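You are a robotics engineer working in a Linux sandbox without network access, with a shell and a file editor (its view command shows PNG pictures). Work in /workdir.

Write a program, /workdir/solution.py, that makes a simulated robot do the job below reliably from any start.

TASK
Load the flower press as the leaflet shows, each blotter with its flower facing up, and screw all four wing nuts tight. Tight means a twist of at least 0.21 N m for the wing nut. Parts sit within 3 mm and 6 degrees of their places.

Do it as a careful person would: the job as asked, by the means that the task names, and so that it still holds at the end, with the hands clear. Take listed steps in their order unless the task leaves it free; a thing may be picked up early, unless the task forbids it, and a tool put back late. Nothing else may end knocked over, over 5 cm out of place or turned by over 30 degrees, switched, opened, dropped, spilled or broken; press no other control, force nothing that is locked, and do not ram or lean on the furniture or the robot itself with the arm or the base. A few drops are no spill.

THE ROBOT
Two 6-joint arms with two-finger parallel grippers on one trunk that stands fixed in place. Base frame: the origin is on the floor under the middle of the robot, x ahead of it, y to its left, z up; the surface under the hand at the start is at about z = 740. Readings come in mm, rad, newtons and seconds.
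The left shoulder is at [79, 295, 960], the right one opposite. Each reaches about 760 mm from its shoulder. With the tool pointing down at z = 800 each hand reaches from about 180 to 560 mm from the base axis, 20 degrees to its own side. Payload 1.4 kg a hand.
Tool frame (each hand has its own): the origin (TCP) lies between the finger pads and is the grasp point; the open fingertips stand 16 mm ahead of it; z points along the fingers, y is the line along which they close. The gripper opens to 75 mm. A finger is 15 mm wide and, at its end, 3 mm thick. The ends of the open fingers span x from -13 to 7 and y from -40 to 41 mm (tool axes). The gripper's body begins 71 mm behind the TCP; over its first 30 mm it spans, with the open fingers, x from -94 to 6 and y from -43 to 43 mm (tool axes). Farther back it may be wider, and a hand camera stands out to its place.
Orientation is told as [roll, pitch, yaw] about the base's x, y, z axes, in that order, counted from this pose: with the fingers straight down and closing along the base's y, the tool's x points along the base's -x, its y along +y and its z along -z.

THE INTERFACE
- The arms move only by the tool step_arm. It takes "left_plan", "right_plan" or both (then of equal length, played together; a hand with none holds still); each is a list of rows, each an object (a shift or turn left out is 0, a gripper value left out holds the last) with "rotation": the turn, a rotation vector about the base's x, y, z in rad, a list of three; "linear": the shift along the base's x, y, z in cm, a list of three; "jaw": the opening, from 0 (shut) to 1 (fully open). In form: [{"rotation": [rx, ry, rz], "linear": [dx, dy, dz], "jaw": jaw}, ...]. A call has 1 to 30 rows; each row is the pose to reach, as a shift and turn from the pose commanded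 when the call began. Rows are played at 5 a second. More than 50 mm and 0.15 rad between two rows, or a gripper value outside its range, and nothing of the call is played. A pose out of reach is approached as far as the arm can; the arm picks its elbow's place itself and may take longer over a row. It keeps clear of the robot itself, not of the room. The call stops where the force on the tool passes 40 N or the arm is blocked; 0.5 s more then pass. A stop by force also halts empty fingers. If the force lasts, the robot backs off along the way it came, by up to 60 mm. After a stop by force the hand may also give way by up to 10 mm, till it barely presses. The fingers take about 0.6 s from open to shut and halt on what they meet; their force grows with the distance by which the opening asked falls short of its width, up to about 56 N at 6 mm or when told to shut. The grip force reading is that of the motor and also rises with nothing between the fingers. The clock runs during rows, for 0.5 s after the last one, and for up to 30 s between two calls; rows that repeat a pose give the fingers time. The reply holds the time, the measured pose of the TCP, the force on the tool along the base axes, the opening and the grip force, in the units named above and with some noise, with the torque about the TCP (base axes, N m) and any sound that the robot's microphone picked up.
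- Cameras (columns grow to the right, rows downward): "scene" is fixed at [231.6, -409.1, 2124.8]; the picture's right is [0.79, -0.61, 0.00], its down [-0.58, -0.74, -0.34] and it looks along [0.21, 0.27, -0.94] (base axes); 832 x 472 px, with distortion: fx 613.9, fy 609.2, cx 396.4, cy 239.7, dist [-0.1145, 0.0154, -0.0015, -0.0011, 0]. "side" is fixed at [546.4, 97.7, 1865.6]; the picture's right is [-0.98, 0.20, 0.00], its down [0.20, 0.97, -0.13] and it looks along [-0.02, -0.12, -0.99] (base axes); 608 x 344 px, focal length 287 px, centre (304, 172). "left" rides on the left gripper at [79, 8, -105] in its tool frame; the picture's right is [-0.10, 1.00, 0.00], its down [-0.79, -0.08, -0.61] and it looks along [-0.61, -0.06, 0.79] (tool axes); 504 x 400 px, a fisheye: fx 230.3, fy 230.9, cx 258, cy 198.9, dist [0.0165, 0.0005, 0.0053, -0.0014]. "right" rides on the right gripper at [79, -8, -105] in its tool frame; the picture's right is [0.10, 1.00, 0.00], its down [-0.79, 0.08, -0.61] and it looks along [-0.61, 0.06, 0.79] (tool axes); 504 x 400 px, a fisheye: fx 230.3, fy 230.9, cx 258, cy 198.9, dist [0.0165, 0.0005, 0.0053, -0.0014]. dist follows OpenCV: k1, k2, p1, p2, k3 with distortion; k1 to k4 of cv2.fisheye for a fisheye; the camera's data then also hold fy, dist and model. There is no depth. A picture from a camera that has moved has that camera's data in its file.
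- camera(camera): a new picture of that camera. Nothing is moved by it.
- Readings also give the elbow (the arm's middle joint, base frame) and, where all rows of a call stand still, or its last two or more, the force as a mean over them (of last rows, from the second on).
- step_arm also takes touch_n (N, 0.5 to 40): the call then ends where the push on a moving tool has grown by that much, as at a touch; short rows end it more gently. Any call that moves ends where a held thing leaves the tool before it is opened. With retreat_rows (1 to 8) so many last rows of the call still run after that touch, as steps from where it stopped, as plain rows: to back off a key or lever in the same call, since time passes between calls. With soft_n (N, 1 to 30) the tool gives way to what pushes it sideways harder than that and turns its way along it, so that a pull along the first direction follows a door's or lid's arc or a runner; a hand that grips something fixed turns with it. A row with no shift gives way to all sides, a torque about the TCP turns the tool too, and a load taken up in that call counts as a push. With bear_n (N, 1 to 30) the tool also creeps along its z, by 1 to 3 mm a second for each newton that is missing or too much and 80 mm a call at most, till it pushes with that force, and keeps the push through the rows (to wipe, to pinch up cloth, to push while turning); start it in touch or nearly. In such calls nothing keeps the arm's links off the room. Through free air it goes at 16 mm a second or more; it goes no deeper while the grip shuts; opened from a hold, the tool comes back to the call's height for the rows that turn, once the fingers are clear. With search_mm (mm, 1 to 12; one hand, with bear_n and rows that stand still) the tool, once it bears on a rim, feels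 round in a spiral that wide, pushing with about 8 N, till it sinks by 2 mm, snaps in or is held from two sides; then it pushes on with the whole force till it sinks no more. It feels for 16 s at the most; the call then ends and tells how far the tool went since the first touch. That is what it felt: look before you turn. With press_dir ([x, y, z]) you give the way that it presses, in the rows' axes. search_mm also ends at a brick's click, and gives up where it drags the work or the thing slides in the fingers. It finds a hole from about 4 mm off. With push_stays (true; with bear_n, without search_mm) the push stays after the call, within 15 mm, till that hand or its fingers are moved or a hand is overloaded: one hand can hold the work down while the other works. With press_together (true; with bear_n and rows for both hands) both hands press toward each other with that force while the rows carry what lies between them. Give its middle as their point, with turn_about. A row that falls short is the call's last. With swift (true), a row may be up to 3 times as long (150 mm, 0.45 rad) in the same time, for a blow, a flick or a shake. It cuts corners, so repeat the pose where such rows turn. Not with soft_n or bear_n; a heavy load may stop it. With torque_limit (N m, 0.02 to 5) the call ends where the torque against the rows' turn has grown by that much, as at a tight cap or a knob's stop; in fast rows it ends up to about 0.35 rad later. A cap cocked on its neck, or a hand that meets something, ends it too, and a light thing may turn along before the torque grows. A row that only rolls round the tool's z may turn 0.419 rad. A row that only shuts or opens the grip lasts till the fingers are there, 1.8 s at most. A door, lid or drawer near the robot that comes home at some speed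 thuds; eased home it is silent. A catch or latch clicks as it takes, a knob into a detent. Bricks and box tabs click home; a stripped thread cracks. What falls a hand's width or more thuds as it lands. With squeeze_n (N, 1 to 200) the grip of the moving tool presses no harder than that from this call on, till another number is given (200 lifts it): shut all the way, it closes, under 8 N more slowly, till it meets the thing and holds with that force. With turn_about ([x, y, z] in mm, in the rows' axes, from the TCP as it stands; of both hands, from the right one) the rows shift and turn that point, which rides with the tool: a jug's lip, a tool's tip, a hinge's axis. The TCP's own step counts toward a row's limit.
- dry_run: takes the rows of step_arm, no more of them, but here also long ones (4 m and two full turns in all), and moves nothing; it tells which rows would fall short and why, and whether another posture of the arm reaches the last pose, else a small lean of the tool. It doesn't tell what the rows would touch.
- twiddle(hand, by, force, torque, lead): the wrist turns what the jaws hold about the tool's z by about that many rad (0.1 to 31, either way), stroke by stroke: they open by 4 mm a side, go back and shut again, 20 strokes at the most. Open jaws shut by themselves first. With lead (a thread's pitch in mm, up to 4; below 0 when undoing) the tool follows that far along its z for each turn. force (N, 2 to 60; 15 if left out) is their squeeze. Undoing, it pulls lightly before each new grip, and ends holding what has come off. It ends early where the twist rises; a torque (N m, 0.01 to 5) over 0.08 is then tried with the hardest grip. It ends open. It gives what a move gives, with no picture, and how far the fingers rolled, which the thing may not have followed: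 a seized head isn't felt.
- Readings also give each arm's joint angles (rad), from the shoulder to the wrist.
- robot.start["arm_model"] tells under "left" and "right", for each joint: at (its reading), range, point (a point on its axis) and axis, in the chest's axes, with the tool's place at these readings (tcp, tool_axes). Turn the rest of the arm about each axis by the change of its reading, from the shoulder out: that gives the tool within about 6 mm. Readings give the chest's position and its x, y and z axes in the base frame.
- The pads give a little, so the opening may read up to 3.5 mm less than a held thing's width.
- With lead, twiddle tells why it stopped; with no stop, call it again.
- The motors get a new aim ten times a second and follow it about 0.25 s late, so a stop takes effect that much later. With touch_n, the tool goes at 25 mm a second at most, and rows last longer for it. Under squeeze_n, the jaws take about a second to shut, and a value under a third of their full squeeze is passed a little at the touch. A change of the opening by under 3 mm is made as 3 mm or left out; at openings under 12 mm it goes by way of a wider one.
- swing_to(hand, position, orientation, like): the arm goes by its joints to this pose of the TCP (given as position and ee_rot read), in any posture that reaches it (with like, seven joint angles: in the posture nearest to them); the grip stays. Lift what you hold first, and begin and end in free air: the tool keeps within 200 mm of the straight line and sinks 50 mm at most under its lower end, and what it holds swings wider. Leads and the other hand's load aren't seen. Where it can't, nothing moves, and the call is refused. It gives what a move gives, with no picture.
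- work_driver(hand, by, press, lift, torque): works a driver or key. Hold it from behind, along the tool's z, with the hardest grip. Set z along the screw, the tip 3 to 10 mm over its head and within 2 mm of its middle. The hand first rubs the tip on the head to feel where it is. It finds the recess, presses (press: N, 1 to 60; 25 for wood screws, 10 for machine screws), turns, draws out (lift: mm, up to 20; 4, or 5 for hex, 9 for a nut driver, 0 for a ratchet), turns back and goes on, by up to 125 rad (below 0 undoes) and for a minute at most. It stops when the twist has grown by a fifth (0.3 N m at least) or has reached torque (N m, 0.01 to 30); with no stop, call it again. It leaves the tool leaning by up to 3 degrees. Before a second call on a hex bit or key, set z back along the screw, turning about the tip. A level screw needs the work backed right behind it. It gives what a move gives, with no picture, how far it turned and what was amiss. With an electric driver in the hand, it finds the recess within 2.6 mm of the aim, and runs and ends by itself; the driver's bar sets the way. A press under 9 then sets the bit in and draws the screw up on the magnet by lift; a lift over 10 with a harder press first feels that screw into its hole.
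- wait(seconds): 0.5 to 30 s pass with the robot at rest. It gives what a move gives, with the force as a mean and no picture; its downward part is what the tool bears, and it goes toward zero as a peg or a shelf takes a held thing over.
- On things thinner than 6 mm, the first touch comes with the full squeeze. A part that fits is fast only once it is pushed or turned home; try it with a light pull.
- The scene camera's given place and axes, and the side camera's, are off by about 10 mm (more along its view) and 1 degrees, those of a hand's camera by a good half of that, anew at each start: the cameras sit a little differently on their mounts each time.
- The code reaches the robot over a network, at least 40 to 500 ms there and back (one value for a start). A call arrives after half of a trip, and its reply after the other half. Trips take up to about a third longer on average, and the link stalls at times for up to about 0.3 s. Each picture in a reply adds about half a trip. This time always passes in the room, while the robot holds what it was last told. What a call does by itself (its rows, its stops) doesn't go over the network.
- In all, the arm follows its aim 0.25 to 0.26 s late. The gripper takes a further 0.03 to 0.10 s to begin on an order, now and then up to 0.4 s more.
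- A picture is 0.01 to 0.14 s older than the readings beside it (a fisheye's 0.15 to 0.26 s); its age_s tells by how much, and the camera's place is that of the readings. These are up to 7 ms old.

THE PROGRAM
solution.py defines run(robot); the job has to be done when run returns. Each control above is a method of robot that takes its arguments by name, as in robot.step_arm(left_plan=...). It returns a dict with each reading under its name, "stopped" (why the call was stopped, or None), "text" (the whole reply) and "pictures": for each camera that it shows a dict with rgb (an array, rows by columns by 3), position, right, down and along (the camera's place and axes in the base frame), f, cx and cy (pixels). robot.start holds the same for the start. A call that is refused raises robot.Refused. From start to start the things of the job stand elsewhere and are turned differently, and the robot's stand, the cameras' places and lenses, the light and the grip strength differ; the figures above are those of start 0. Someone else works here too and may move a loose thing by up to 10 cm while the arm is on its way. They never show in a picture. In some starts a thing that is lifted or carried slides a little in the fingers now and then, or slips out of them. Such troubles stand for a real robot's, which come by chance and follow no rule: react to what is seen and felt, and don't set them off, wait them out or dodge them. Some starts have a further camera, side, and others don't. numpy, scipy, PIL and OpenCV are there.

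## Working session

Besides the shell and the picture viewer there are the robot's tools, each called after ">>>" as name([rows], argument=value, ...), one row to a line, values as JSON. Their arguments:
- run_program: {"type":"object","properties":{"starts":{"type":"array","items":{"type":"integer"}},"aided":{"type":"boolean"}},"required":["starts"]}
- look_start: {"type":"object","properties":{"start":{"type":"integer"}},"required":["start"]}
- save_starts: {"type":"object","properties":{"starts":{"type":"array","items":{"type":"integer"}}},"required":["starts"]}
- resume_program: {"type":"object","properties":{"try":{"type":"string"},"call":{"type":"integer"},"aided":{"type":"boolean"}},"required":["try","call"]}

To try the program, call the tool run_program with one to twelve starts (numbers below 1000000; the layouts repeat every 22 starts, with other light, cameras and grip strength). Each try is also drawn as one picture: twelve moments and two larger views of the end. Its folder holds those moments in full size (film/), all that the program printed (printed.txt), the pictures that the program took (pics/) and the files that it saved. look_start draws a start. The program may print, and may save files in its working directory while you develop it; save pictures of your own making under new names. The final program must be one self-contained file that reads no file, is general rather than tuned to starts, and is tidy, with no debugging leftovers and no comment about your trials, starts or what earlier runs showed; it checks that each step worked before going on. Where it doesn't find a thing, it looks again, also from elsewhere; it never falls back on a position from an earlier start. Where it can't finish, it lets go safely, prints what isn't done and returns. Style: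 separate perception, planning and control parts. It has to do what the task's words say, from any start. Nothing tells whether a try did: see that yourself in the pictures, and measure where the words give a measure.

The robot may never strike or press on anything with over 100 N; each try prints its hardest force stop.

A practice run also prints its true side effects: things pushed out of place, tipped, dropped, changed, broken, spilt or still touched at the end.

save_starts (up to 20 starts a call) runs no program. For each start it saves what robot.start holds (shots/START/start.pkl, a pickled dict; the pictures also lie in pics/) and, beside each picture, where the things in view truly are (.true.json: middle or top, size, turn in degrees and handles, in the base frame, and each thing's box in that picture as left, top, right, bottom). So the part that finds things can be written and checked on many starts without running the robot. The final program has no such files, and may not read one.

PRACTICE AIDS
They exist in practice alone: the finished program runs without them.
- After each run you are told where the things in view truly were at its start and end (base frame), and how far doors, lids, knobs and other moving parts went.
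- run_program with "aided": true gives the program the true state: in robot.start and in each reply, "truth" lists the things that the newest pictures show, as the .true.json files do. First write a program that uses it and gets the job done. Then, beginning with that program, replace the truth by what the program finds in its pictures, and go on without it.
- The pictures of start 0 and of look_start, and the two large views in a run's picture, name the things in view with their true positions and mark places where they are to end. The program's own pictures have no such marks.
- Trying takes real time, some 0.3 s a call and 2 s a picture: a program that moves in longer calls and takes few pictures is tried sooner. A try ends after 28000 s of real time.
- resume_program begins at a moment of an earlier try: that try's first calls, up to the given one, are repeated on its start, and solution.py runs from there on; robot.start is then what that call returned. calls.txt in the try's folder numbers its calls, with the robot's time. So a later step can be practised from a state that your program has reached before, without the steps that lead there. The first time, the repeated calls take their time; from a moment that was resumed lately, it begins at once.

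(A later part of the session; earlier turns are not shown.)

>>> run_program(starts=[154,155,156,157,158,163,167,168,169,170,174,175], aided=true)

```text
start 154: the program ran to its end; ended at 11 s after 9 calls; force stops 0; side effects: none; picture: runs/042_start154/film.png
truly, at the start (base frame, mm): press base middle [537.0, 3.0, 774.0], turned -89.0 degrees; felt pad middle [538.0, 443.0, 756.0], turned -90.0 degrees; pink flower blotter middle [538.0, -331.0, 755.0], turned -90.0 degrees; felt pad middle [538.0, 377.0, 756.0], turned -90.0 degrees; yellow flower blotter middle [538.0, -265.0, 755.0], turned -90.0 degrees; press board middle [538.0, 179.0, 759.0], turned -90.0 degrees; felt pad middle [538.0, 311.0, 756.0], turned -90.0 degrees; blue flower blotter middle [538.0, -463.0, 755.0], turned -90.0 degrees; felt pad middle [538.0, 245.0, 756.0], turned -90.0 degrees; purple flower blotter middle [538.0, -397.0, 755.0], turned -90.0 degrees; press board middle [538.0, -199.0, 759.0], turned -90.0 degrees; brass washer middle [518.0, 124.0, 754.0], turned -90.0 degrees; brass washer middle [558.0, 124.0, 754.0], turned -90.0 degrees; brass washer middle [518.0, -144.0, 754.0], turned -90.0 degrees; brass washer middle [558.0, -144.0, 754.0], turned -90.0 degrees; wing nut middle [478.0, 124.0, 753.0], turned -90.0 degrees
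truly, at the end (base frame, mm): press base middle [537.0, 3.0, 774.0], turned -89.0 degrees; felt pad middle [538.0, 443.0, 756.0], turned -90.0 degrees; pink flower blotter middle [538.0, -331.0, 755.0], turned -90.0 degrees; felt pad middle [538.0, 377.0, 756.0], turned -90.0 degrees; yellow flower blotter middle [538.0, -265.0, 755.0], turned -90.0 degrees; press board middle [538.0, 179.0, 759.0], turned -90.0 degrees; felt pad middle [538.0, 311.0, 756.0], turned -90.0 degrees; blue flower blotter middle [538.0, -463.0, 755.0], turned -90.0 degrees; felt pad middle [538.0, 245.0, 756.0], turned -90.0 degrees; purple flower blotter middle [538.0, -397.0, 755.0], turned -90.0 degrees; press board middle [538.0, -199.0, 759.0], turned -90.0 degrees; brass washer middle [518.0, 124.0, 754.0], turned -90.0 degrees; brass washer middle [558.0, 124.0, 754.0], turned -90.0 degrees; brass washer middle [518.0, -144.0, 754.0], turned -90.0 degrees; brass washer middle [558.0, -144.0, 754.0], turned -90.0 degrees; wing nut middle [478.0, 124.0, 753.0], turned -90.0 degrees
~~^^
  File "/workdir/harness.py", line 95, in cal
    n=self.arm.mount; s=_cal(self); log('CAL',self.name,'%.2f'%s,f1(twist_between(n,self.arm.mount)*[1,1,1,57.3,57.3,57.3])); return s
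                        ~~~~^^^^^^
  File "/workdir/lib.py", line 1918, in calibrate_camera
    self.arm.mount, support = fit_mount(shots, self.arm.mount)
                              ~~~~~~~~~^^^^^^^^^^^^^^^^^^^^^^^
  File "/workdir/lib.py", line 636, in fit_mount
    probes = finger_probes(views[0], shots[0][1]).search(30)
             ~~~~~~~~~~~~~^^^^^^^^^^^^^^^^^^^^^^^
  File "/workdir/lib.py", line 623, in finger_probes
    points.append(np.tile([FINGER_FRONT, inner + side * FINGER_THICKNESS[0] / 2, FINGER_TIP], (6, 1)))
                  ~~~~~~~^^^^^^^^^^^^^^^^^^^^^^^^^^^^^^^^^^^^^^^^^^^^^^^^^^^^^^^^^^^^^^^^^^^^^^^^^^^^
    c = _nx.array(A, copy=None, subok=True, ndmin=d)
ValueError: setting an array element with a sequence. The requested array has an inhomogeneous shape after 1 dimensions. The detected shape was (3,) + inhomogeneous part.

calls 9 clock 10 real 9

start 155: the program ran to its end; ended at 12 s after 9 calls; force stops 0; side effects: none; picture: runs/042_start155/film.png
truly, at the start (base frame, mm): press base middle [545.0, -73.0, 774.0], turned -90.0 degrees; felt pad middle [488.0, 393.0, 756.0], turned -90.0 degrees; pink flower blotter middle [493.0, -382.0, 755.0], turned -90.0 degrees; felt pad middle [488.0, 327.0, 756.0], turned -90.0 degrees; yellow flower blotter middle [492.0, -316.0, 755.0], turned -90.0 degrees; press board middle [488.0, 129.0, 759.0], turned -90.0 degrees; felt pad middle [488.0, 261.0, 756.0], turned -90.0 degrees; blue flower blotter middle [494.0, -514.0, 755.0], turned -90.0 degrees; felt pad middle [488.0, 195.0, 756.0], turned -90.0 degrees; purple flower blotter middle [493.0, -448.0, 755.0], turned -90.0 degrees; press board middle [492.0, -250.0, 759.0], turned -90.0 degrees; brass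 washer middle [468.0, 74.0, 754.0], turned -90.0 degrees; brass washer middle [508.0, 74.0, 754.0], turned -90.0 degrees; brass washer middle [472.0, -195.0, 754.0], turned -90.0 degrees; brass washer middle [512.0, -195.0, 754.0], turned -90.0 degrees; wing nut middle [428.0, 74.0, 753.0], turned -90.0 degrees
truly, at the end (base frame, mm): press base middle [545.0, -73.0, 774.0], turned -90.0 degrees; felt pad middle [488.0, 393.0, 756.0], turned -90.0 degrees; pink flower blotter middle [493.0, -382.0, 755.0], turned -90.0 degrees; felt pad middle [488.0, 327.0, 756.0], turned -90.0 degrees; yellow flower blotter middle [492.0, -316.0, 755.0], turned -90.0 degrees; press board middle [488.0, 129.0, 759.0], turned -90.0 degrees; felt pad middle [488.0, 261.0, 756.0], turned -90.0 degrees; blue flower blotter middle [494.0, -514.0, 755.0], turned -90.0 degrees; felt pad middle [488.0, 195.0, 756.0], turned -90.0 degrees; purple flower blotter middle [493.0, -448.0, 755.0], turned -90.0 degrees; press board middle [492.0, -250.0, 759.0], turned -90.0 degrees; brass washer middle [468.0, 74.0, 754.0], turned -90.0 degrees; brass washer middle [508.0, 74.0, 754.0], turned -90.0 degrees; brass washer middle [472.0, -195.0, 754.0], turned -90.0 degrees; brass washer middle [512.0, -195.0, 754.0], turned -90.0 degrees; wing nut middle [428.0, 74.0, 753.0], turned -90.0 degrees
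~~^^
  File "/workdir/harness.py", line 95, in cal
    n=self.arm.mount; s=_cal(self); log('CAL',self.name,'%.2f'%s,f1(twist_between(n,self.arm.mount)*[1,1,1,57.3,57.3,57.3])); return s
                        ~~~~^^^^^^
  File "/workdir/lib.py", line 1918, in calibrate_camera
    self.arm.mount, support = fit_mount(shots, self.arm.mount)
                              ~~~~~~~~~^^^^^^^^^^^^^^^^^^^^^^^
  File "/workdir/lib.py", line 636, in fit_mount
    probes = finger_probes(views[0], shots[0][1]).search(30)
             ~~~~~~~~~~~~~^^^^^^^^^^^^^^^^^^^^^^^
  File "/workdir/lib.py", line 623, in finger_probes
    points.append(np.tile([FINGER_FRONT, inner + side * FINGER_THICKNESS[0] / 2, FINGER_TIP], (6, 1)))
                  ~~~~~~~^^^^^^^^^^^^^^^^^^^^^^^^^^^^^^^^^^^^^^^^^^^^^^^^^^^^^^^^^^^^^^^^^^^^^^^^^^^^
    c = _nx.array(A, copy=None, subok=True, ndmin=d)
ValueError: setting an array element with a sequence. The requested array has an inhomogeneous shape after 1 dimensions. The detected shape was (3,) + inhomogeneous part.

calls 9 clock 11 real 10

start 156: the program ran to its end; ended at 9 s after 9 calls; force stops 0; side effects: none; picture: runs/042_start156/film.png
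truly, at the start (base frame, mm): press base middle [537.0, -55.0, 774.0], turned -93.0 degrees; felt pad middle [538.0, 393.0, 756.0], turned -90.0 degrees; pink flower blotter middle [543.0, -381.0, 755.0], turned -84.0 degrees; felt pad middle [538.0, 327.0, 756.0], turned -90.0 degrees; yellow flower blotter middle [536.0, -316.0, 755.0], turned -84.0 degrees; press board middle [538.0, 129.0, 759.0], turned -90.0 degrees; felt pad middle [538.0, 261.0, 756.0], turned -90.0 degrees; blue flower blotter middle [558.0, -513.0, 755.0], turned -84.0 degrees; felt pad middle [538.0, 195.0, 756.0], turned -90.0 degrees; purple flower blotter middle [551.0, -447.0, 755.0], turned -84.0 degrees; press board middle [528.0, -250.0, 759.0], turned -84.0 degrees; brass washer middle [518.0, 74.0, 754.0], turned -90.0 degrees; brass washer middle [558.0, 74.0, 754.0], turned -90.0 degrees; brass washer middle [502.0, -198.0, 754.0], turned -84.0 degrees; brass washer middle [542.0, -193.0, 754.0], turned -84.0 degrees; wing nut middle [478.0, 74.0, 753.0], turned -90.0 degrees
truly, at the end (base frame, mm): press base middle [537.0, -55.0, 774.0], turned -93.0 degrees; felt pad middle [538.0, 393.0, 756.0], turned -90.0 degrees; pink flower blotter middle [543.0, -381.0, 755.0], turned -84.0 degrees; felt pad middle [538.0, 327.0, 756.0], turned -90.0 degrees; yellow flower blotter middle [536.0, -316.0, 755.0], turned -84.0 degrees; press board middle [538.0, 129.0, 759.0], turned -90.0 degrees; felt pad middle [538.0, 261.0, 756.0], turned -90.0 degrees; blue flower blotter middle [558.0, -513.0, 755.0], turned -84.0 degrees; felt pad middle [538.0, 195.0, 756.0], turned -90.0 degrees; purple flower blotter middle [551.0, -447.0, 755.0], turned -84.0 degrees; press board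 middle [528.0, -250.0, 759.0], turned -84.0 degrees; brass washer middle [518.0, 74.0, 754.0], turned -90.0 degrees; brass washer middle [558.0, 74.0, 754.0], turned -90.0 degrees; brass washer middle [502.0, -198.0, 754.0], turned -84.0 degrees; brass washer middle [542.0, -193.0, 754.0], turned -84.0 degrees; wing nut middle [478.0, 74.0, 753.0], turned -90.0 degrees
~~^^
  File "/workdir/harness.py", line 95, in cal
    n=self.arm.mount; s=_cal(self); log('CAL',self.name,'%.2f'%s,f1(twist_between(n,self.arm.mount)*[1,1,1,57.3,57.3,57.3])); return s
                        ~~~~^^^^^^
  File "/workdir/lib.py", line 1918, in calibrate_camera
    self.arm.mount, support = fit_mount(shots, self.arm.mount)
                              ~~~~~~~~~^^^^^^^^^^^^^^^^^^^^^^^
  File "/workdir/lib.py", line 636, in fit_mount
    probes = finger_probes(views[0], shots[0][1]).search(30)
             ~~~~~~~~~~~~~^^^^^^^^^^^^^^^^^^^^^^^
  File "/workdir/lib.py", line 623, in finger_probes
    points.append(np.tile([FINGER_FRONT, inner + side * FINGER_THICKNESS[0] / 2, FINGER_TIP], (6, 1)))
                  ~~~~~~~^^^^^^^^^^^^^^^^^^^^^^^^^^^^^^^^^^^^^^^^^^^^^^^^^^^^^^^^^^^^^^^^^^^^^^^^^^^^
    c = _nx.array(A, copy=None, subok=True, ndmin=d)
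ValueError: setting an array element with a sequence. The requested array has an inhomogeneous shape after 1 dimensions. The detected shape was (3,) + inhomogeneous part.

calls 9 clock 8 real 8

start 157: the program ran to its end; ended at 13 s after 9 calls; force stops 0; side effects: none; picture: runs/042_start157/film.png
truly, at the start (base frame, mm): press base middle [542.0, 46.0, 774.0], turned -88.0 degrees; felt pad middle [488.0, 493.0, 756.0], turned -90.0 degrees; pink flower blotter middle [513.0, -282.0, 755.0], turned -95.0 degrees; felt pad middle [488.0, 427.0, 756.0], turned -90.0 degrees; yellow flower blotter middle [519.0, -216.0, 755.0], turned -95.0 degrees; press board middle [579.0, 234.0, 754.0], turned 92.0 degrees; felt pad middle [488.0, 361.0, 756.0], turned -90.0 degrees; blue flower blotter middle [500.0, -413.0, 755.0], turned -95.0 degrees; felt pad middle [488.0, 295.0, 756.0], turned -90.0 degrees; purple flower blotter middle [506.0, -348.0, 755.0], turned -95.0 degrees; press board middle [525.0, -150.0, 759.0], turned -95.0 degrees; brass washer middle [468.0, 174.0, 754.0], turned -90.0 degrees; brass washer middle [508.0, 174.0, 754.0], turned -90.0 degrees; brass washer middle [510.0, -94.0, 754.0], turned -95.0 degrees; brass washer middle [550.0, -98.0, 754.0], turned -95.0 degrees; wing nut middle [428.0, 174.0, 753.0], turned -90.0 degrees
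truly, at the end (base frame, mm): press base middle [542.0, 46.0, 774.0], turned -88.0 degrees; felt pad middle [488.0, 493.0, 756.0], turned -90.0 degrees; pink flower blotter middle [513.0, -282.0, 755.0], turned -95.0 degrees; felt pad middle [488.0, 427.0, 756.0], turned -90.0 degrees; yellow flower blotter middle [519.0, -216.0, 755.0], turned -95.0 degrees; press board middle [579.0, 234.0, 754.0], turned 92.0 degrees; felt pad middle [488.0, 361.0, 756.0], turned -90.0 degrees; blue flower blotter middle [500.0, -413.0, 755.0], turned -95.0 degrees; felt pad middle [488.0, 295.0, 756.0], turned -90.0 degrees; purple flower blotter middle [506.0, -348.0, 755.0], turned -95.0 degrees; press board middle [525.0, -150.0, 759.0], turned -95.0 degrees; brass washer middle [468.0, 174.0, 754.0], turned -90.0 degrees; brass washer middle [508.0, 174.0, 754.0], turned -90.0 degrees; brass washer middle [510.0, -94.0, 754.0], turned -95.0 degrees; brass washer middle [550.0, -98.0, 754.0], turned -95.0 degrees; wing nut middle [428.0, 174.0, 753.0], turned -90.0 degrees
~~^^
  File "/workdir/harness.py", line 95, in cal
    n=self.arm.mount; s=_cal(self); log('CAL',self.name,'%.2f'%s,f1(twist_between(n,self.arm.mount)*[1,1,1,57.3,57.3,57.3])); return s
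                        ~~~~^^^^^^
  File "/workdir/lib.py", line 1918, in calibrate_camera
    self.arm.mount, support = fit_mount(shots, self.arm.mount)
                              ~~~~~~~~~^^^^^^^^^^^^^^^^^^^^^^^
  File "/workdir/lib.py", line 636, in fit_mount
    probes = finger_probes(views[0], shots[0][1]).search(30)
             ~~~~~~~~~~~~~^^^^^^^^^^^^^^^^^^^^^^^
  File "/workdir/lib.py", line 623, in finger_probes
    points.append(np.tile([FINGER_FRONT, inner + side * FINGER_THICKNESS[0] / 2, FINGER_TIP], (6, 1)))
                  ~~~~~~~^^^^^^^^^^^^^^^^^^^^^^^^^^^^^^^^^^^^^^^^^^^^^^^^^^^^^^^^^^^^^^^^^^^^^^^^^^^^
    c = _nx.array(A, copy=None, subok=True, ndmin=d)
ValueError: setting an array element with a sequence. The requested array has an inhomogeneous shape after 1 dimensions. The detected shape was (3,) + inhomogeneous part.

calls 9 clock 11 real 10

start 158: the program ran to its end; ended at 11 s after 9 calls; force stops 0; side effects: none; picture: runs/042_start158/film.png
truly, at the start (base frame, mm): press base middle [537.0, -7.0, 774.0], turned -82.0 degrees; felt pad middle [488.0, 444.0, 756.0], turned -90.0 degrees; pink flower blotter middle [488.0, -331.0, 755.0], turned -90.0 degrees; felt pad middle [488.0, 378.0, 756.0], turned -90.0 degrees; yellow flower blotter middle [488.0, -265.0, 755.0], turned -90.0 degrees; press board middle [488.0, 180.0, 759.0], turned -90.0 degrees; felt pad middle [488.0, 312.0, 756.0], turned -90.0 degrees; blue flower blotter middle [488.0, -463.0, 755.0], turned -90.0 degrees; felt pad middle [488.0, 246.0, 756.0], turned -90.0 degrees; purple flower blotter middle [488.0, -397.0, 755.0], turned -90.0 degrees; press board middle [488.0, -199.0, 759.0], turned -90.0 degrees; brass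 washer middle [468.0, 125.0, 754.0], turned -90.0 degrees; brass washer middle [508.0, 125.0, 754.0], turned -90.0 degrees; brass washer middle [468.0, -144.0, 754.0], turned -90.0 degrees; brass washer middle [508.0, -144.0, 754.0], turned -90.0 degrees; wing nut middle [540.0, 113.0, 751.0], turned 127.0 degrees
truly, at the end (base frame, mm): press base middle [537.0, -7.0, 774.0], turned -82.0 degrees; felt pad middle [488.0, 444.0, 756.0], turned -90.0 degrees; pink flower blotter middle [488.0, -331.0, 755.0], turned -90.0 degrees; felt pad middle [488.0, 378.0, 756.0], turned -90.0 degrees; yellow flower blotter middle [488.0, -265.0, 755.0], turned -90.0 degrees; press board middle [488.0, 180.0, 759.0], turned -90.0 degrees; felt pad middle [488.0, 312.0, 756.0], turned -90.0 degrees; blue flower blotter middle [488.0, -463.0, 755.0], turned -90.0 degrees; felt pad middle [488.0, 246.0, 756.0], turned -90.0 degrees; purple flower blotter middle [488.0, -397.0, 755.0], turned -90.0 degrees; press board middle [488.0, -199.0, 759.0], turned -90.0 degrees; brass washer middle [468.0, 125.0, 754.0], turned -90.0 degrees; brass washer middle [508.0, 125.0, 754.0], turned -90.0 degrees; brass washer middle [468.0, -144.0, 754.0], turned -90.0 degrees; brass washer middle [508.0, -144.0, 754.0], turned -90.0 degrees; wing nut middle [540.0, 113.0, 751.0], turned 127.0 degrees
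~~^^
  File "/workdir/harness.py", line 95, in cal
    n=self.arm.mount; s=_cal(self); log('CAL',self.name,'%.2f'%s,f1(twist_between(n,self.arm.mount)*[1,1,1,57.3,57.3,57.3])); return s
                        ~~~~^^^^^^
  File "/workdir/lib.py", line 1918, in calibrate_camera
    self.arm.mount, support = fit_mount(shots, self.arm.mount)
                              ~~~~~~~~~^^^^^^^^^^^^^^^^^^^^^^^
  File "/workdir/lib.py", line 636, in fit_mount
    probes = finger_probes(views[0], shots[0][1]).search(30)
             ~~~~~~~~~~~~~^^^^^^^^^^^^^^^^^^^^^^^
  File "/workdir/lib.py", line 623, in finger_probes
    points.append(np.tile([FINGER_FRONT, inner + side * FINGER_THICKNESS[0] / 2, FINGER_TIP], (6, 1)))
                  ~~~~~~~^^^^^^^^^^^^^^^^^^^^^^^^^^^^^^^^^^^^^^^^^^^^^^^^^^^^^^^^^^^^^^^^^^^^^^^^^^^^
    c = _nx.array(A, copy=None, subok=True, ndmin=d)
ValueError: setting an array element with a sequence. The requested array has an inhomogeneous shape after 1 dimensions. The detected shape was (3,) + inhomogeneous part.

calls 9 clock 10 real 9

start 163: the program ran to its end; ended at 9 s after 9 calls; force stops 0; side effects: none; picture: runs/042_start163/film.png
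truly, at the start (base frame, mm): press base middle [537.0, -66.0, 774.0], turned -88.0 degrees; felt pad middle [538.0, 393.0, 756.0], turned -90.0 degrees; pink flower blotter middle [546.0, -380.0, 755.0], turned -88.0 degrees; felt pad middle [538.0, 327.0, 756.0], turned -90.0 degrees; yellow flower blotter middle [544.0, -314.0, 755.0], turned -88.0 degrees; press board middle [538.0, 129.0, 759.0], turned -90.0 degrees; felt pad middle [538.0, 261.0, 756.0], turned -90.0 degrees; blue flower blotter middle [550.0, -512.0, 755.0], turned -88.0 degrees; felt pad middle [538.0, 195.0, 756.0], turned -90.0 degrees; purple flower blotter middle [548.0, -446.0, 755.0], turned -88.0 degrees; press board middle [543.0, -248.0, 759.0], turned -88.0 degrees; brass washer middle [518.0, 74.0, 754.0], turned -90.0 degrees; brass washer middle [558.0, 74.0, 754.0], turned -90.0 degrees; brass washer middle [521.0, -194.0, 754.0], turned -88.0 degrees; brass washer middle [561.0, -193.0, 754.0], turned -88.0 degrees; wing nut middle [478.0, 74.0, 753.0], turned -90.0 degrees
truly, at the end (base frame, mm): press base middle [537.0, -66.0, 774.0], turned -88.0 degrees; felt pad middle [538.0, 393.0, 756.0], turned -90.0 degrees; pink flower blotter middle [546.0, -380.0, 755.0], turned -88.0 degrees; felt pad middle [538.0, 327.0, 756.0], turned -90.0 degrees; yellow flower blotter middle [544.0, -314.0, 755.0], turned -88.0 degrees; press board middle [538.0, 129.0, 759.0], turned -90.0 degrees; felt pad middle [538.0, 261.0, 756.0], turned -90.0 degrees; blue flower blotter middle [550.0, -512.0, 755.0], turned -88.0 degrees; felt pad middle [538.0, 195.0, 756.0], turned -90.0 degrees; purple flower blotter middle [548.0, -446.0, 755.0], turned -88.0 degrees; press board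 middle [543.0, -248.0, 759.0], turned -88.0 degrees; brass washer middle [518.0, 74.0, 754.0], turned -90.0 degrees; brass washer middle [558.0, 74.0, 754.0], turned -90.0 degrees; brass washer middle [521.0, -194.0, 754.0], turned -88.0 degrees; brass washer middle [561.0, -193.0, 754.0], turned -88.0 degrees; wing nut middle [478.0, 74.0, 753.0], turned -90.0 degrees
~~^^
  File "/workdir/harness.py", line 95, in cal
    n=self.arm.mount; s=_cal(self); log('CAL',self.name,'%.2f'%s,f1(twist_between(n,self.arm.mount)*[1,1,1,57.3,57.3,57.3])); return s
                        ~~~~^^^^^^
  File "/workdir/lib.py", line 1918, in calibrate_camera
    self.arm.mount, support = fit_mount(shots, self.arm.mount)
                              ~~~~~~~~~^^^^^^^^^^^^^^^^^^^^^^^
  File "/workdir/lib.py", line 636, in fit_mount
    probes = finger_probes(views[0], shots[0][1]).search(30)
             ~~~~~~~~~~~~~^^^^^^^^^^^^^^^^^^^^^^^
  File "/workdir/lib.py", line 623, in finger_probes
    points.append(np.tile([FINGER_FRONT, inner + side * FINGER_THICKNESS[0] / 2, FINGER_TIP], (6, 1)))
                  ~~~~~~~^^^^^^^^^^^^^^^^^^^^^^^^^^^^^^^^^^^^^^^^^^^^^^^^^^^^^^^^^^^^^^^^^^^^^^^^^^^^
    c = _nx.array(A, copy=None, subok=True, ndmin=d)
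ValueError: setting an array element with a sequence. The requested array has an inhomogeneous shape after 1 dimensions. The detected shape was (3,) + inhomogeneous part.

calls 9 clock 8 real 8

start 167: the program ran to its end; ended at 8 s after 9 calls; force stops 0; side effects: none; picture: runs/042_start167/film.png
truly, at the start (base frame, mm): press base middle [556.0, 80.0, 774.0], turned -90.0 degrees; felt pad middle [538.0, 543.0, 756.0], turned -90.0 degrees; pink flower blotter middle [538.0, -232.0, 755.0], turned -90.0 degrees; felt pad middle [538.0, 477.0, 756.0], turned -90.0 degrees; yellow flower blotter middle [538.0, -166.0, 755.0], turned -90.0 degrees; press board middle [538.0, 279.0, 759.0], turned -90.0 degrees; felt pad middle [538.0, 411.0, 756.0], turned -90.0 degrees; blue flower blotter middle [538.0, -363.0, 755.0], turned -90.0 degrees; felt pad middle [538.0, 345.0, 756.0], turned -90.0 degrees; purple flower blotter middle [538.0, -298.0, 755.0], turned -90.0 degrees; press board middle [541.0, -54.0, 759.0], turned -83.0 degrees; brass washer middle [518.0, 224.0, 754.0], turned -90.0 degrees; brass washer middle [558.0, 224.0, 754.0], turned -90.0 degrees; wing nut middle [478.0, 224.0, 753.0], turned -90.0 degrees; wing nut middle [598.0, 224.0, 753.0], turned -90.0 degrees; wing nut middle [435.0, -23.0, 746.0], turned 68.0 degrees
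truly, at the end (base frame, mm): press base middle [556.0, 80.0, 774.0], turned -90.0 degrees; felt pad middle [538.0, 543.0, 756.0], turned -90.0 degrees; pink flower blotter middle [538.0, -232.0, 755.0], turned -90.0 degrees; felt pad middle [538.0, 477.0, 756.0], turned -90.0 degrees; yellow flower blotter middle [538.0, -166.0, 755.0], turned -90.0 degrees; press board middle [538.0, 279.0, 759.0], turned -90.0 degrees; felt pad middle [538.0, 411.0, 756.0], turned -90.0 degrees; blue flower blotter middle [538.0, -363.0, 755.0], turned -90.0 degrees; felt pad middle [538.0, 345.0, 756.0], turned -90.0 degrees; purple flower blotter middle [538.0, -298.0, 755.0], turned -90.0 degrees; press board middle [541.0, -54.0, 759.0], turned -83.0 degrees; brass washer middle [518.0, 224.0, 754.0], turned -90.0 degrees; brass washer middle [558.0, 224.0, 754.0], turned -90.0 degrees; wing nut middle [478.0, 224.0, 753.0], turned -90.0 degrees; wing nut middle [598.0, 224.0, 753.0], turned -90.0 degrees; wing nut middle [435.0, -23.0, 746.0], turned 68.0 degrees
~~^^
  File "/workdir/harness.py", line 95, in cal
    n=self.arm.mount; s=_cal(self); log('CAL',self.name,'%.2f'%s,f1(twist_between(n,self.arm.mount)*[1,1,1,57.3,57.3,57.3])); return s
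                        ~~~~^^^^^^
  File "/workdir/lib.py", line 1918, in calibrate_camera
    self.arm.mount, support = fit_mount(shots, self.arm.mount)
                              ~~~~~~~~~^^^^^^^^^^^^^^^^^^^^^^^
  File "/workdir/lib.py", line 636, in fit_mount
    probes = finger_probes(views[0], shots[0][1]).search(30)
             ~~~~~~~~~~~~~^^^^^^^^^^^^^^^^^^^^^^^
  File "/workdir/lib.py", line 623, in finger_probes
    points.append(np.tile([FINGER_FRONT, inner + side * FINGER_THICKNESS[0] / 2, FINGER_TIP], (6, 1)))
                  ~~~~~~~^^^^^^^^^^^^^^^^^^^^^^^^^^^^^^^^^^^^^^^^^^^^^^^^^^^^^^^^^^^^^^^^^^^^^^^^^^^^
    c = _nx.array(A, copy=None, subok=True, ndmin=d)
ValueError: setting an array element with a sequence. The requested array has an inhomogeneous shape after 1 dimensions. The detected shape was (3,) + inhomogeneous part.

calls 9 clock 8 real 7

start 168: the program ran to its end; ended at 9 s after 9 calls; force stops 0; side effects: none; picture: runs/042_start168/film.png
truly, at the start (base frame, mm): press base middle [517.0, -59.0, 774.0], turned -98.0 degrees; felt pad middle [538.0, 393.0, 756.0], turned -90.0 degrees; pink flower blotter middle [519.0, -381.0, 755.0], turned -88.0 degrees; felt pad middle [538.0, 327.0, 756.0], turned -90.0 degrees; yellow flower blotter middle [517.0, -315.0, 755.0], turned -88.0 degrees; press board middle [538.0, 129.0, 759.0], turned -90.0 degrees; felt pad middle [538.0, 261.0, 756.0], turned -90.0 degrees; blue flower blotter middle [522.0, -513.0, 755.0], turned -88.0 degrees; felt pad middle [538.0, 195.0, 756.0], turned -90.0 degrees; purple flower blotter middle [520.0, -447.0, 755.0], turned -88.0 degrees; press board middle [468.0, -259.0, 758.0], turned -96.0 degrees; brass washer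 middle [518.0, 74.0, 754.0], turned -90.0 degrees; brass washer middle [558.0, 74.0, 754.0], turned -90.0 degrees; brass washer middle [493.0, -194.0, 754.0], turned -88.0 degrees; brass washer middle [533.0, -193.0, 754.0], turned -88.0 degrees; wing nut middle [478.0, 74.0, 753.0], turned -90.0 degrees
truly, at the end (base frame, mm): press base middle [517.0, -59.0, 774.0], turned -98.0 degrees; felt pad middle [538.0, 393.0, 756.0], turned -90.0 degrees; pink flower blotter middle [519.0, -381.0, 755.0], turned -88.0 degrees; felt pad middle [538.0, 327.0, 756.0], turned -90.0 degrees; yellow flower blotter middle [517.0, -315.0, 755.0], turned -88.0 degrees; press board middle [538.0, 129.0, 759.0], turned -90.0 degrees; felt pad middle [538.0, 261.0, 756.0], turned -90.0 degrees; blue flower blotter middle [522.0, -513.0, 755.0], turned -88.0 degrees; felt pad middle [538.0, 195.0, 756.0], turned -90.0 degrees; purple flower blotter middle [520.0, -447.0, 755.0], turned -88.0 degrees; press board middle [468.0, -259.0, 758.0], turned -96.0 degrees; brass washer middle [518.0, 74.0, 754.0], turned -90.0 degrees; brass washer middle [558.0, 74.0, 754.0], turned -90.0 degrees; brass washer middle [493.0, -194.0, 754.0], turned -88.0 degrees; brass washer middle [533.0, -193.0, 754.0], turned -88.0 degrees; wing nut middle [478.0, 74.0, 753.0], turned -90.0 degrees
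~~^^
  File "/workdir/harness.py", line 95, in cal
    n=self.arm.mount; s=_cal(self); log('CAL',self.name,'%.2f'%s,f1(twist_between(n,self.arm.mount)*[1,1,1,57.3,57.3,57.3])); return s
                        ~~~~^^^^^^
  File "/workdir/lib.py", line 1918, in calibrate_camera
    self.arm.mount, support = fit_mount(shots, self.arm.mount)
                              ~~~~~~~~~^^^^^^^^^^^^^^^^^^^^^^^
  File "/workdir/lib.py", line 636, in fit_mount
    probes = finger_probes(views[0], shots[0][1]).search(30)
             ~~~~~~~~~~~~~^^^^^^^^^^^^^^^^^^^^^^^
  File "/workdir/lib.py", line 623, in finger_probes
    points.append(np.tile([FINGER_FRONT, inner + side * FINGER_THICKNESS[0] / 2, FINGER_TIP], (6, 1)))
                  ~~~~~~~^^^^^^^^^^^^^^^^^^^^^^^^^^^^^^^^^^^^^^^^^^^^^^^^^^^^^^^^^^^^^^^^^^^^^^^^^^^^
    c = _nx.array(A, copy=None, subok=True, ndmin=d)
ValueError: setting an array element with a sequence. The requested array has an inhomogeneous shape after 1 dimensions. The detected shape was (3,) + inhomogeneous part.

calls 9 clock 9 real 9

start 169: the program ran to its end; ended at 10 s after 9 calls; force stops 0; side effects: none; picture: runs/042_start169/film.png
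truly, at the start (base frame, mm): press base middle [510.0, -10.0, 774.0], turned -89.0 degrees; felt pad middle [488.0, 443.0, 756.0], turned -90.0 degrees; pink flower blotter middle [487.0, -327.0, 755.0], turned -87.0 degrees; felt pad middle [488.0, 377.0, 756.0], turned -90.0 degrees; yellow flower blotter middle [484.0, -261.0, 755.0], turned -87.0 degrees; press board middle [488.0, 179.0, 759.0], turned -90.0 degrees; felt pad middle [488.0, 311.0, 756.0], turned -90.0 degrees; blue flower blotter middle [493.0, -459.0, 755.0], turned -87.0 degrees; felt pad middle [488.0, 245.0, 756.0], turned -90.0 degrees; purple flower blotter middle [490.0, -393.0, 755.0], turned -87.0 degrees; press board middle [480.0, -195.0, 759.0], turned -87.0 degrees; brass washer middle [468.0, 124.0, 754.0], turned -90.0 degrees; brass washer middle [508.0, 124.0, 754.0], turned -90.0 degrees; brass washer middle [458.0, -141.0, 754.0], turned -87.0 degrees; brass washer middle [498.0, -139.0, 754.0], turned -87.0 degrees; wing nut middle [552.0, 107.0, 751.0], turned -9.0 degrees
truly, at the end (base frame, mm): press base middle [510.0, -10.0, 774.0], turned -89.0 degrees; felt pad middle [488.0, 443.0, 756.0], turned -90.0 degrees; pink flower blotter middle [487.0, -327.0, 755.0], turned -87.0 degrees; felt pad middle [488.0, 377.0, 756.0], turned -90.0 degrees; yellow flower blotter middle [484.0, -261.0, 755.0], turned -87.0 degrees; press board middle [488.0, 179.0, 759.0], turned -90.0 degrees; felt pad middle [488.0, 311.0, 756.0], turned -90.0 degrees; blue flower blotter middle [493.0, -459.0, 755.0], turned -87.0 degrees; felt pad middle [488.0, 245.0, 756.0], turned -90.0 degrees; purple flower blotter middle [490.0, -393.0, 755.0], turned -87.0 degrees; press board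 middle [480.0, -195.0, 759.0], turned -87.0 degrees; brass washer middle [468.0, 124.0, 754.0], turned -90.0 degrees; brass washer middle [508.0, 124.0, 754.0], turned -90.0 degrees; brass washer middle [458.0, -141.0, 754.0], turned -87.0 degrees; brass washer middle [498.0, -139.0, 754.0], turned -87.0 degrees; wing nut middle [552.0, 107.0, 751.0], turned -9.0 degrees
~~^^
  File "/workdir/harness.py", line 95, in cal
    n=self.arm.mount; s=_cal(self); log('CAL',self.name,'%.2f'%s,f1(twist_between(n,self.arm.mount)*[1,1,1,57.3,57.3,57.3])); return s
                        ~~~~^^^^^^
  File "/workdir/lib.py", line 1918, in calibrate_camera
    self.arm.mount, support = fit_mount(shots, self.arm.mount)
                              ~~~~~~~~~^^^^^^^^^^^^^^^^^^^^^^^
  File "/workdir/lib.py", line 636, in fit_mount
    probes = finger_probes(views[0], shots[0][1]).search(30)
             ~~~~~~~~~~~~~^^^^^^^^^^^^^^^^^^^^^^^
  File "/workdir/lib.py", line 623, in finger_probes
    points.append(np.tile([FINGER_FRONT, inner + side * FINGER_THICKNESS[0] / 2, FINGER_TIP], (6, 1)))
                  ~~~~~~~^^^^^^^^^^^^^^^^^^^^^^^^^^^^^^^^^^^^^^^^^^^^^^^^^^^^^^^^^^^^^^^^^^^^^^^^^^^^
    c = _nx.array(A, copy=None, subok=True, ndmin=d)
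ValueError: setting an array element with a sequence. The requested array has an inhomogeneous shape after 1 dimensions. The detected shape was (3,) + inhomogeneous part.

calls 9 clock 9 real 9

start 170: the program ran to its end; ended at 10 s after 9 calls; force stops 0; side effects: none; picture: runs/042_start170/film.png
truly, at the start (base frame, mm): press base middle [532.0, -8.0, 774.0], turned -90.0 degrees; felt pad middle [538.0, 443.0, 756.0], turned -90.0 degrees; pink flower blotter middle [522.0, -323.0, 755.0], turned -88.0 degrees; felt pad middle [538.0, 377.0, 756.0], turned -90.0 degrees; yellow flower blotter middle [519.0, -257.0, 755.0], turned -88.0 degrees; press board middle [538.0, 179.0, 759.0], turned -90.0 degrees; felt pad middle [538.0, 311.0, 756.0], turned -90.0 degrees; blue flower blotter middle [526.0, -455.0, 755.0], turned -88.0 degrees; felt pad middle [538.0, 245.0, 756.0], turned -90.0 degrees; purple flower blotter middle [524.0, -389.0, 755.0], turned -88.0 degrees; press board middle [517.0, -191.0, 759.0], turned -88.0 degrees; brass washer middle [518.0, 124.0, 754.0], turned -90.0 degrees; brass washer middle [558.0, 124.0, 754.0], turned -90.0 degrees; brass washer middle [495.0, -137.0, 754.0], turned -88.0 degrees; brass washer middle [535.0, -135.0, 754.0], turned -88.0 degrees; wing nut middle [478.0, 124.0, 753.0], turned -90.0 degrees
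truly, at the end (base frame, mm): press base middle [532.0, -8.0, 774.0], turned -90.0 degrees; felt pad middle [538.0, 443.0, 756.0], turned -90.0 degrees; pink flower blotter middle [522.0, -323.0, 755.0], turned -88.0 degrees; felt pad middle [538.0, 377.0, 756.0], turned -90.0 degrees; yellow flower blotter middle [519.0, -257.0, 755.0], turned -88.0 degrees; press board middle [538.0, 179.0, 759.0], turned -90.0 degrees; felt pad middle [538.0, 311.0, 756.0], turned -90.0 degrees; blue flower blotter middle [526.0, -455.0, 755.0], turned -88.0 degrees; felt pad middle [538.0, 245.0, 756.0], turned -90.0 degrees; purple flower blotter middle [524.0, -389.0, 755.0], turned -88.0 degrees; press board middle [517.0, -191.0, 759.0], turned -88.0 degrees; brass washer middle [518.0, 124.0, 754.0], turned -90.0 degrees; brass washer middle [558.0, 124.0, 754.0], turned -90.0 degrees; brass washer middle [495.0, -137.0, 754.0], turned -88.0 degrees; brass washer middle [535.0, -135.0, 754.0], turned -88.0 degrees; wing nut middle [478.0, 124.0, 753.0], turned -90.0 degrees
~~^^
  File "/workdir/harness.py", line 95, in cal
    n=self.arm.mount; s=_cal(self); log('CAL',self.name,'%.2f'%s,f1(twist_between(n,self.arm.mount)*[1,1,1,57.3,57.3,57.3])); return s
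                        ~~~~^^^^^^
  File "/workdir/lib.py", line 1918, in calibrate_camera
    self.arm.mount, support = fit_mount(shots, self.arm.mount)
                              ~~~~~~~~~^^^^^^^^^^^^^^^^^^^^^^^
  File "/workdir/lib.py", line 636, in fit_mount
    probes = finger_probes(views[0], shots[0][1]).search(30)
             ~~~~~~~~~~~~~^^^^^^^^^^^^^^^^^^^^^^^
  File "/workdir/lib.py", line 623, in finger_probes
    points.append(np.tile([FINGER_FRONT, inner + side * FINGER_THICKNESS[0] / 2, FINGER_TIP], (6, 1)))
                  ~~~~~~~^^^^^^^^^^^^^^^^^^^^^^^^^^^^^^^^^^^^^^^^^^^^^^^^^^^^^^^^^^^^^^^^^^^^^^^^^^^^
    c = _nx.array(A, copy=None, subok=True, ndmin=d)
ValueError: setting an array element with a sequence. The requested array has an inhomogeneous shape after 1 dimensions. The detected shape was (3,) + inhomogeneous part.

calls 9 clock 9 real 9

start 174: the program ran to its end; ended at 9 s after 9 calls; force stops 0; side effects: none; picture: runs/042_start174/film.png
truly, at the start (base frame, mm): press base middle [497.0, 139.0, 774.0], turned -88.0 degrees; felt pad middle [488.0, 593.0, 756.0], turned -90.0 degrees; pink flower blotter middle [477.0, -178.0, 755.0], turned -90.0 degrees; felt pad middle [488.0, 527.0, 756.0], turned -90.0 degrees; yellow flower blotter middle [477.0, -112.0, 755.0], turned -90.0 degrees; press board middle [488.0, 329.0, 759.0], turned -90.0 degrees; felt pad middle [488.0, 461.0, 756.0], turned -90.0 degrees; blue flower blotter middle [476.0, -310.0, 755.0], turned -90.0 degrees; felt pad middle [488.0, 395.0, 756.0], turned -90.0 degrees; purple flower blotter middle [476.0, -244.0, 755.0], turned -90.0 degrees; press board middle [478.0, -46.0, 759.0], turned -90.0 degrees; brass washer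 middle [468.0, 274.0, 754.0], turned -90.0 degrees; brass washer middle [508.0, 274.0, 754.0], turned -90.0 degrees; brass washer middle [458.0, 9.0, 754.0], turned -90.0 degrees; brass washer middle [498.0, 9.0, 754.0], turned -90.0 degrees; wing nut middle [428.0, 274.0, 753.0], turned -90.0 degrees
truly, at the end (base frame, mm): press base middle [497.0, 139.0, 774.0], turned -88.0 degrees; felt pad middle [488.0, 593.0, 756.0], turned -90.0 degrees; pink flower blotter middle [477.0, -178.0, 755.0], turned -90.0 degrees; felt pad middle [488.0, 527.0, 756.0], turned -90.0 degrees; yellow flower blotter middle [477.0, -112.0, 755.0], turned -90.0 degrees; press board middle [488.0, 329.0, 759.0], turned -90.0 degrees; felt pad middle [488.0, 461.0, 756.0], turned -90.0 degrees; blue flower blotter middle [476.0, -310.0, 755.0], turned -90.0 degrees; felt pad middle [488.0, 395.0, 756.0], turned -90.0 degrees; purple flower blotter middle [476.0, -244.0, 755.0], turned -90.0 degrees; press board middle [478.0, -46.0, 759.0], turned -90.0 degrees; brass washer middle [468.0, 274.0, 754.0], turned -90.0 degrees; brass washer middle [508.0, 274.0, 754.0], turned -90.0 degrees; brass washer middle [458.0, 9.0, 754.0], turned -90.0 degrees; brass washer middle [498.0, 9.0, 754.0], turned -90.0 degrees; wing nut middle [428.0, 274.0, 753.0], turned -90.0 degrees
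~~^^
  File "/workdir/harness.py", line 95, in cal
    n=self.arm.mount; s=_cal(self); log('CAL',self.name,'%.2f'%s,f1(twist_between(n,self.arm.mount)*[1,1,1,57.3,57.3,57.3])); return s
                        ~~~~^^^^^^
  File "/workdir/lib.py", line 1918, in calibrate_camera
    self.arm.mount, support = fit_mount(shots, self.arm.mount)
                              ~~~~~~~~~^^^^^^^^^^^^^^^^^^^^^^^
  File "/workdir/lib.py", line 636, in fit_mount
    probes = finger_probes(views[0], shots[0][1]).search(30)
             ~~~~~~~~~~~~~^^^^^^^^^^^^^^^^^^^^^^^
  File "/workdir/lib.py", line 623, in finger_probes
    points.append(np.tile([FINGER_FRONT, inner + side * FINGER_THICKNESS[0] / 2, FINGER_TIP], (6, 1)))
                  ~~~~~~~^^^^^^^^^^^^^^^^^^^^^^^^^^^^^^^^^^^^^^^^^^^^^^^^^^^^^^^^^^^^^^^^^^^^^^^^^^^^
    c = _nx.array(A, copy=None, subok=True, ndmin=d)
ValueError: setting an array element with a sequence. The requested array has an inhomogeneous shape after 1 dimensions. The detected shape was (3,) + inhomogeneous part.

calls 9 clock 8 real 8

start 175: the program ran to its end; ended at 13 s after 9 calls; force stops 0; side effects: none; picture: runs/042_start175/film.png
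truly, at the start (base frame, mm): press base middle [544.0, 142.0, 774.0], turned -98.0 degrees; felt pad middle [538.0, 593.0, 756.0], turned -90.0 degrees; pink flower blotter middle [538.0, -181.0, 755.0], turned -90.0 degrees; felt pad middle [538.0, 527.0, 756.0], turned -90.0 degrees; yellow flower blotter middle [538.0, -115.0, 755.0], turned -90.0 degrees; press board middle [538.0, 329.0, 759.0], turned -90.0 degrees; felt pad middle [538.0, 461.0, 756.0], turned -90.0 degrees; blue flower blotter middle [538.0, -313.0, 755.0], turned -90.0 degrees; felt pad middle [538.0, 395.0, 756.0], turned -90.0 degrees; purple flower blotter middle [538.0, -247.0, 755.0], turned -90.0 degrees; press board middle [538.0, -49.0, 759.0], turned -90.0 degrees; brass washer middle [558.0, 274.0, 754.0], turned -90.0 degrees; brass washer middle [518.0, 6.0, 754.0], turned -90.0 degrees; brass washer middle [558.0, 6.0, 754.0], turned -90.0 degrees; wing nut middle [478.0, 274.0, 753.0], turned -90.0 degrees; wing nut middle [598.0, 274.0, 753.0], turned -90.0 degrees
truly, at the end (base frame, mm): press base middle [544.0, 142.0, 774.0], turned -98.0 degrees; felt pad middle [538.0, 593.0, 756.0], turned -90.0 degrees; pink flower blotter middle [538.0, -181.0, 755.0], turned -90.0 degrees; felt pad middle [538.0, 527.0, 756.0], turned -90.0 degrees; yellow flower blotter middle [538.0, -115.0, 755.0], turned -90.0 degrees; press board middle [538.0, 329.0, 759.0], turned -90.0 degrees; felt pad middle [538.0, 461.0, 756.0], turned -90.0 degrees; blue flower blotter middle [538.0, -313.0, 755.0], turned -90.0 degrees; felt pad middle [538.0, 395.0, 756.0], turned -90.0 degrees; purple flower blotter middle [538.0, -247.0, 755.0], turned -90.0 degrees; press board middle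 [538.0, -49.0, 759.0], turned -90.0 degrees; brass washer middle [518.0, 274.0, 754.0], turned -90.0 degrees; brass washer middle [558.0, 274.0, 754.0], turned -90.0 degrees; brass washer middle [518.0, 6.0, 754.0], turned -90.0 degrees; brass washer middle [558.0, 6.0, 754.0], turned -90.0 degrees; wing nut middle [478.0, 274.0, 753.0], turned -90.0 degrees
~~^^
  File "/workdir/harness.py", line 95, in cal
    n=self.arm.mount; s=_cal(self); log('CAL',self.name,'%.2f'%s,f1(twist_between(n,self.arm.mount)*[1,1,1,57.3,57.3,57.3])); return s
                        ~~~~^^^^^^
  File "/workdir/lib.py", line 1918, in calibrate_camera
    self.arm.mount, support = fit_mount(shots, self.arm.mount)
                              ~~~~~~~~~^^^^^^^^^^^^^^^^^^^^^^^
  File "/workdir/lib.py", line 636, in fit_mount
    probes = finger_probes(views[0], shots[0][1]).search(30)
             ~~~~~~~~~~~~~^^^^^^^^^^^^^^^^^^^^^^^
  File "/workdir/lib.py", line 623, in finger_probes
    points.append(np.tile([FINGER_FRONT, inner + side * FINGER_THICKNESS[0] / 2, FINGER_TIP], (6, 1)))
                  ~~~~~~~^^^^^^^^^^^^^^^^^^^^^^^^^^^^^^^^^^^^^^^^^^^^^^^^^^^^^^^^^^^^^^^^^^^^^^^^^^^^
    c = _nx.array(A, copy=None, subok=True, ndmin=d)
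ValueError: setting an array element with a sequence. The requested array has an inhomogeneous shape after 1 dimensions. The detected shape was (3,) + inhomogeneous part.

calls 9 clock 12 real 11
```

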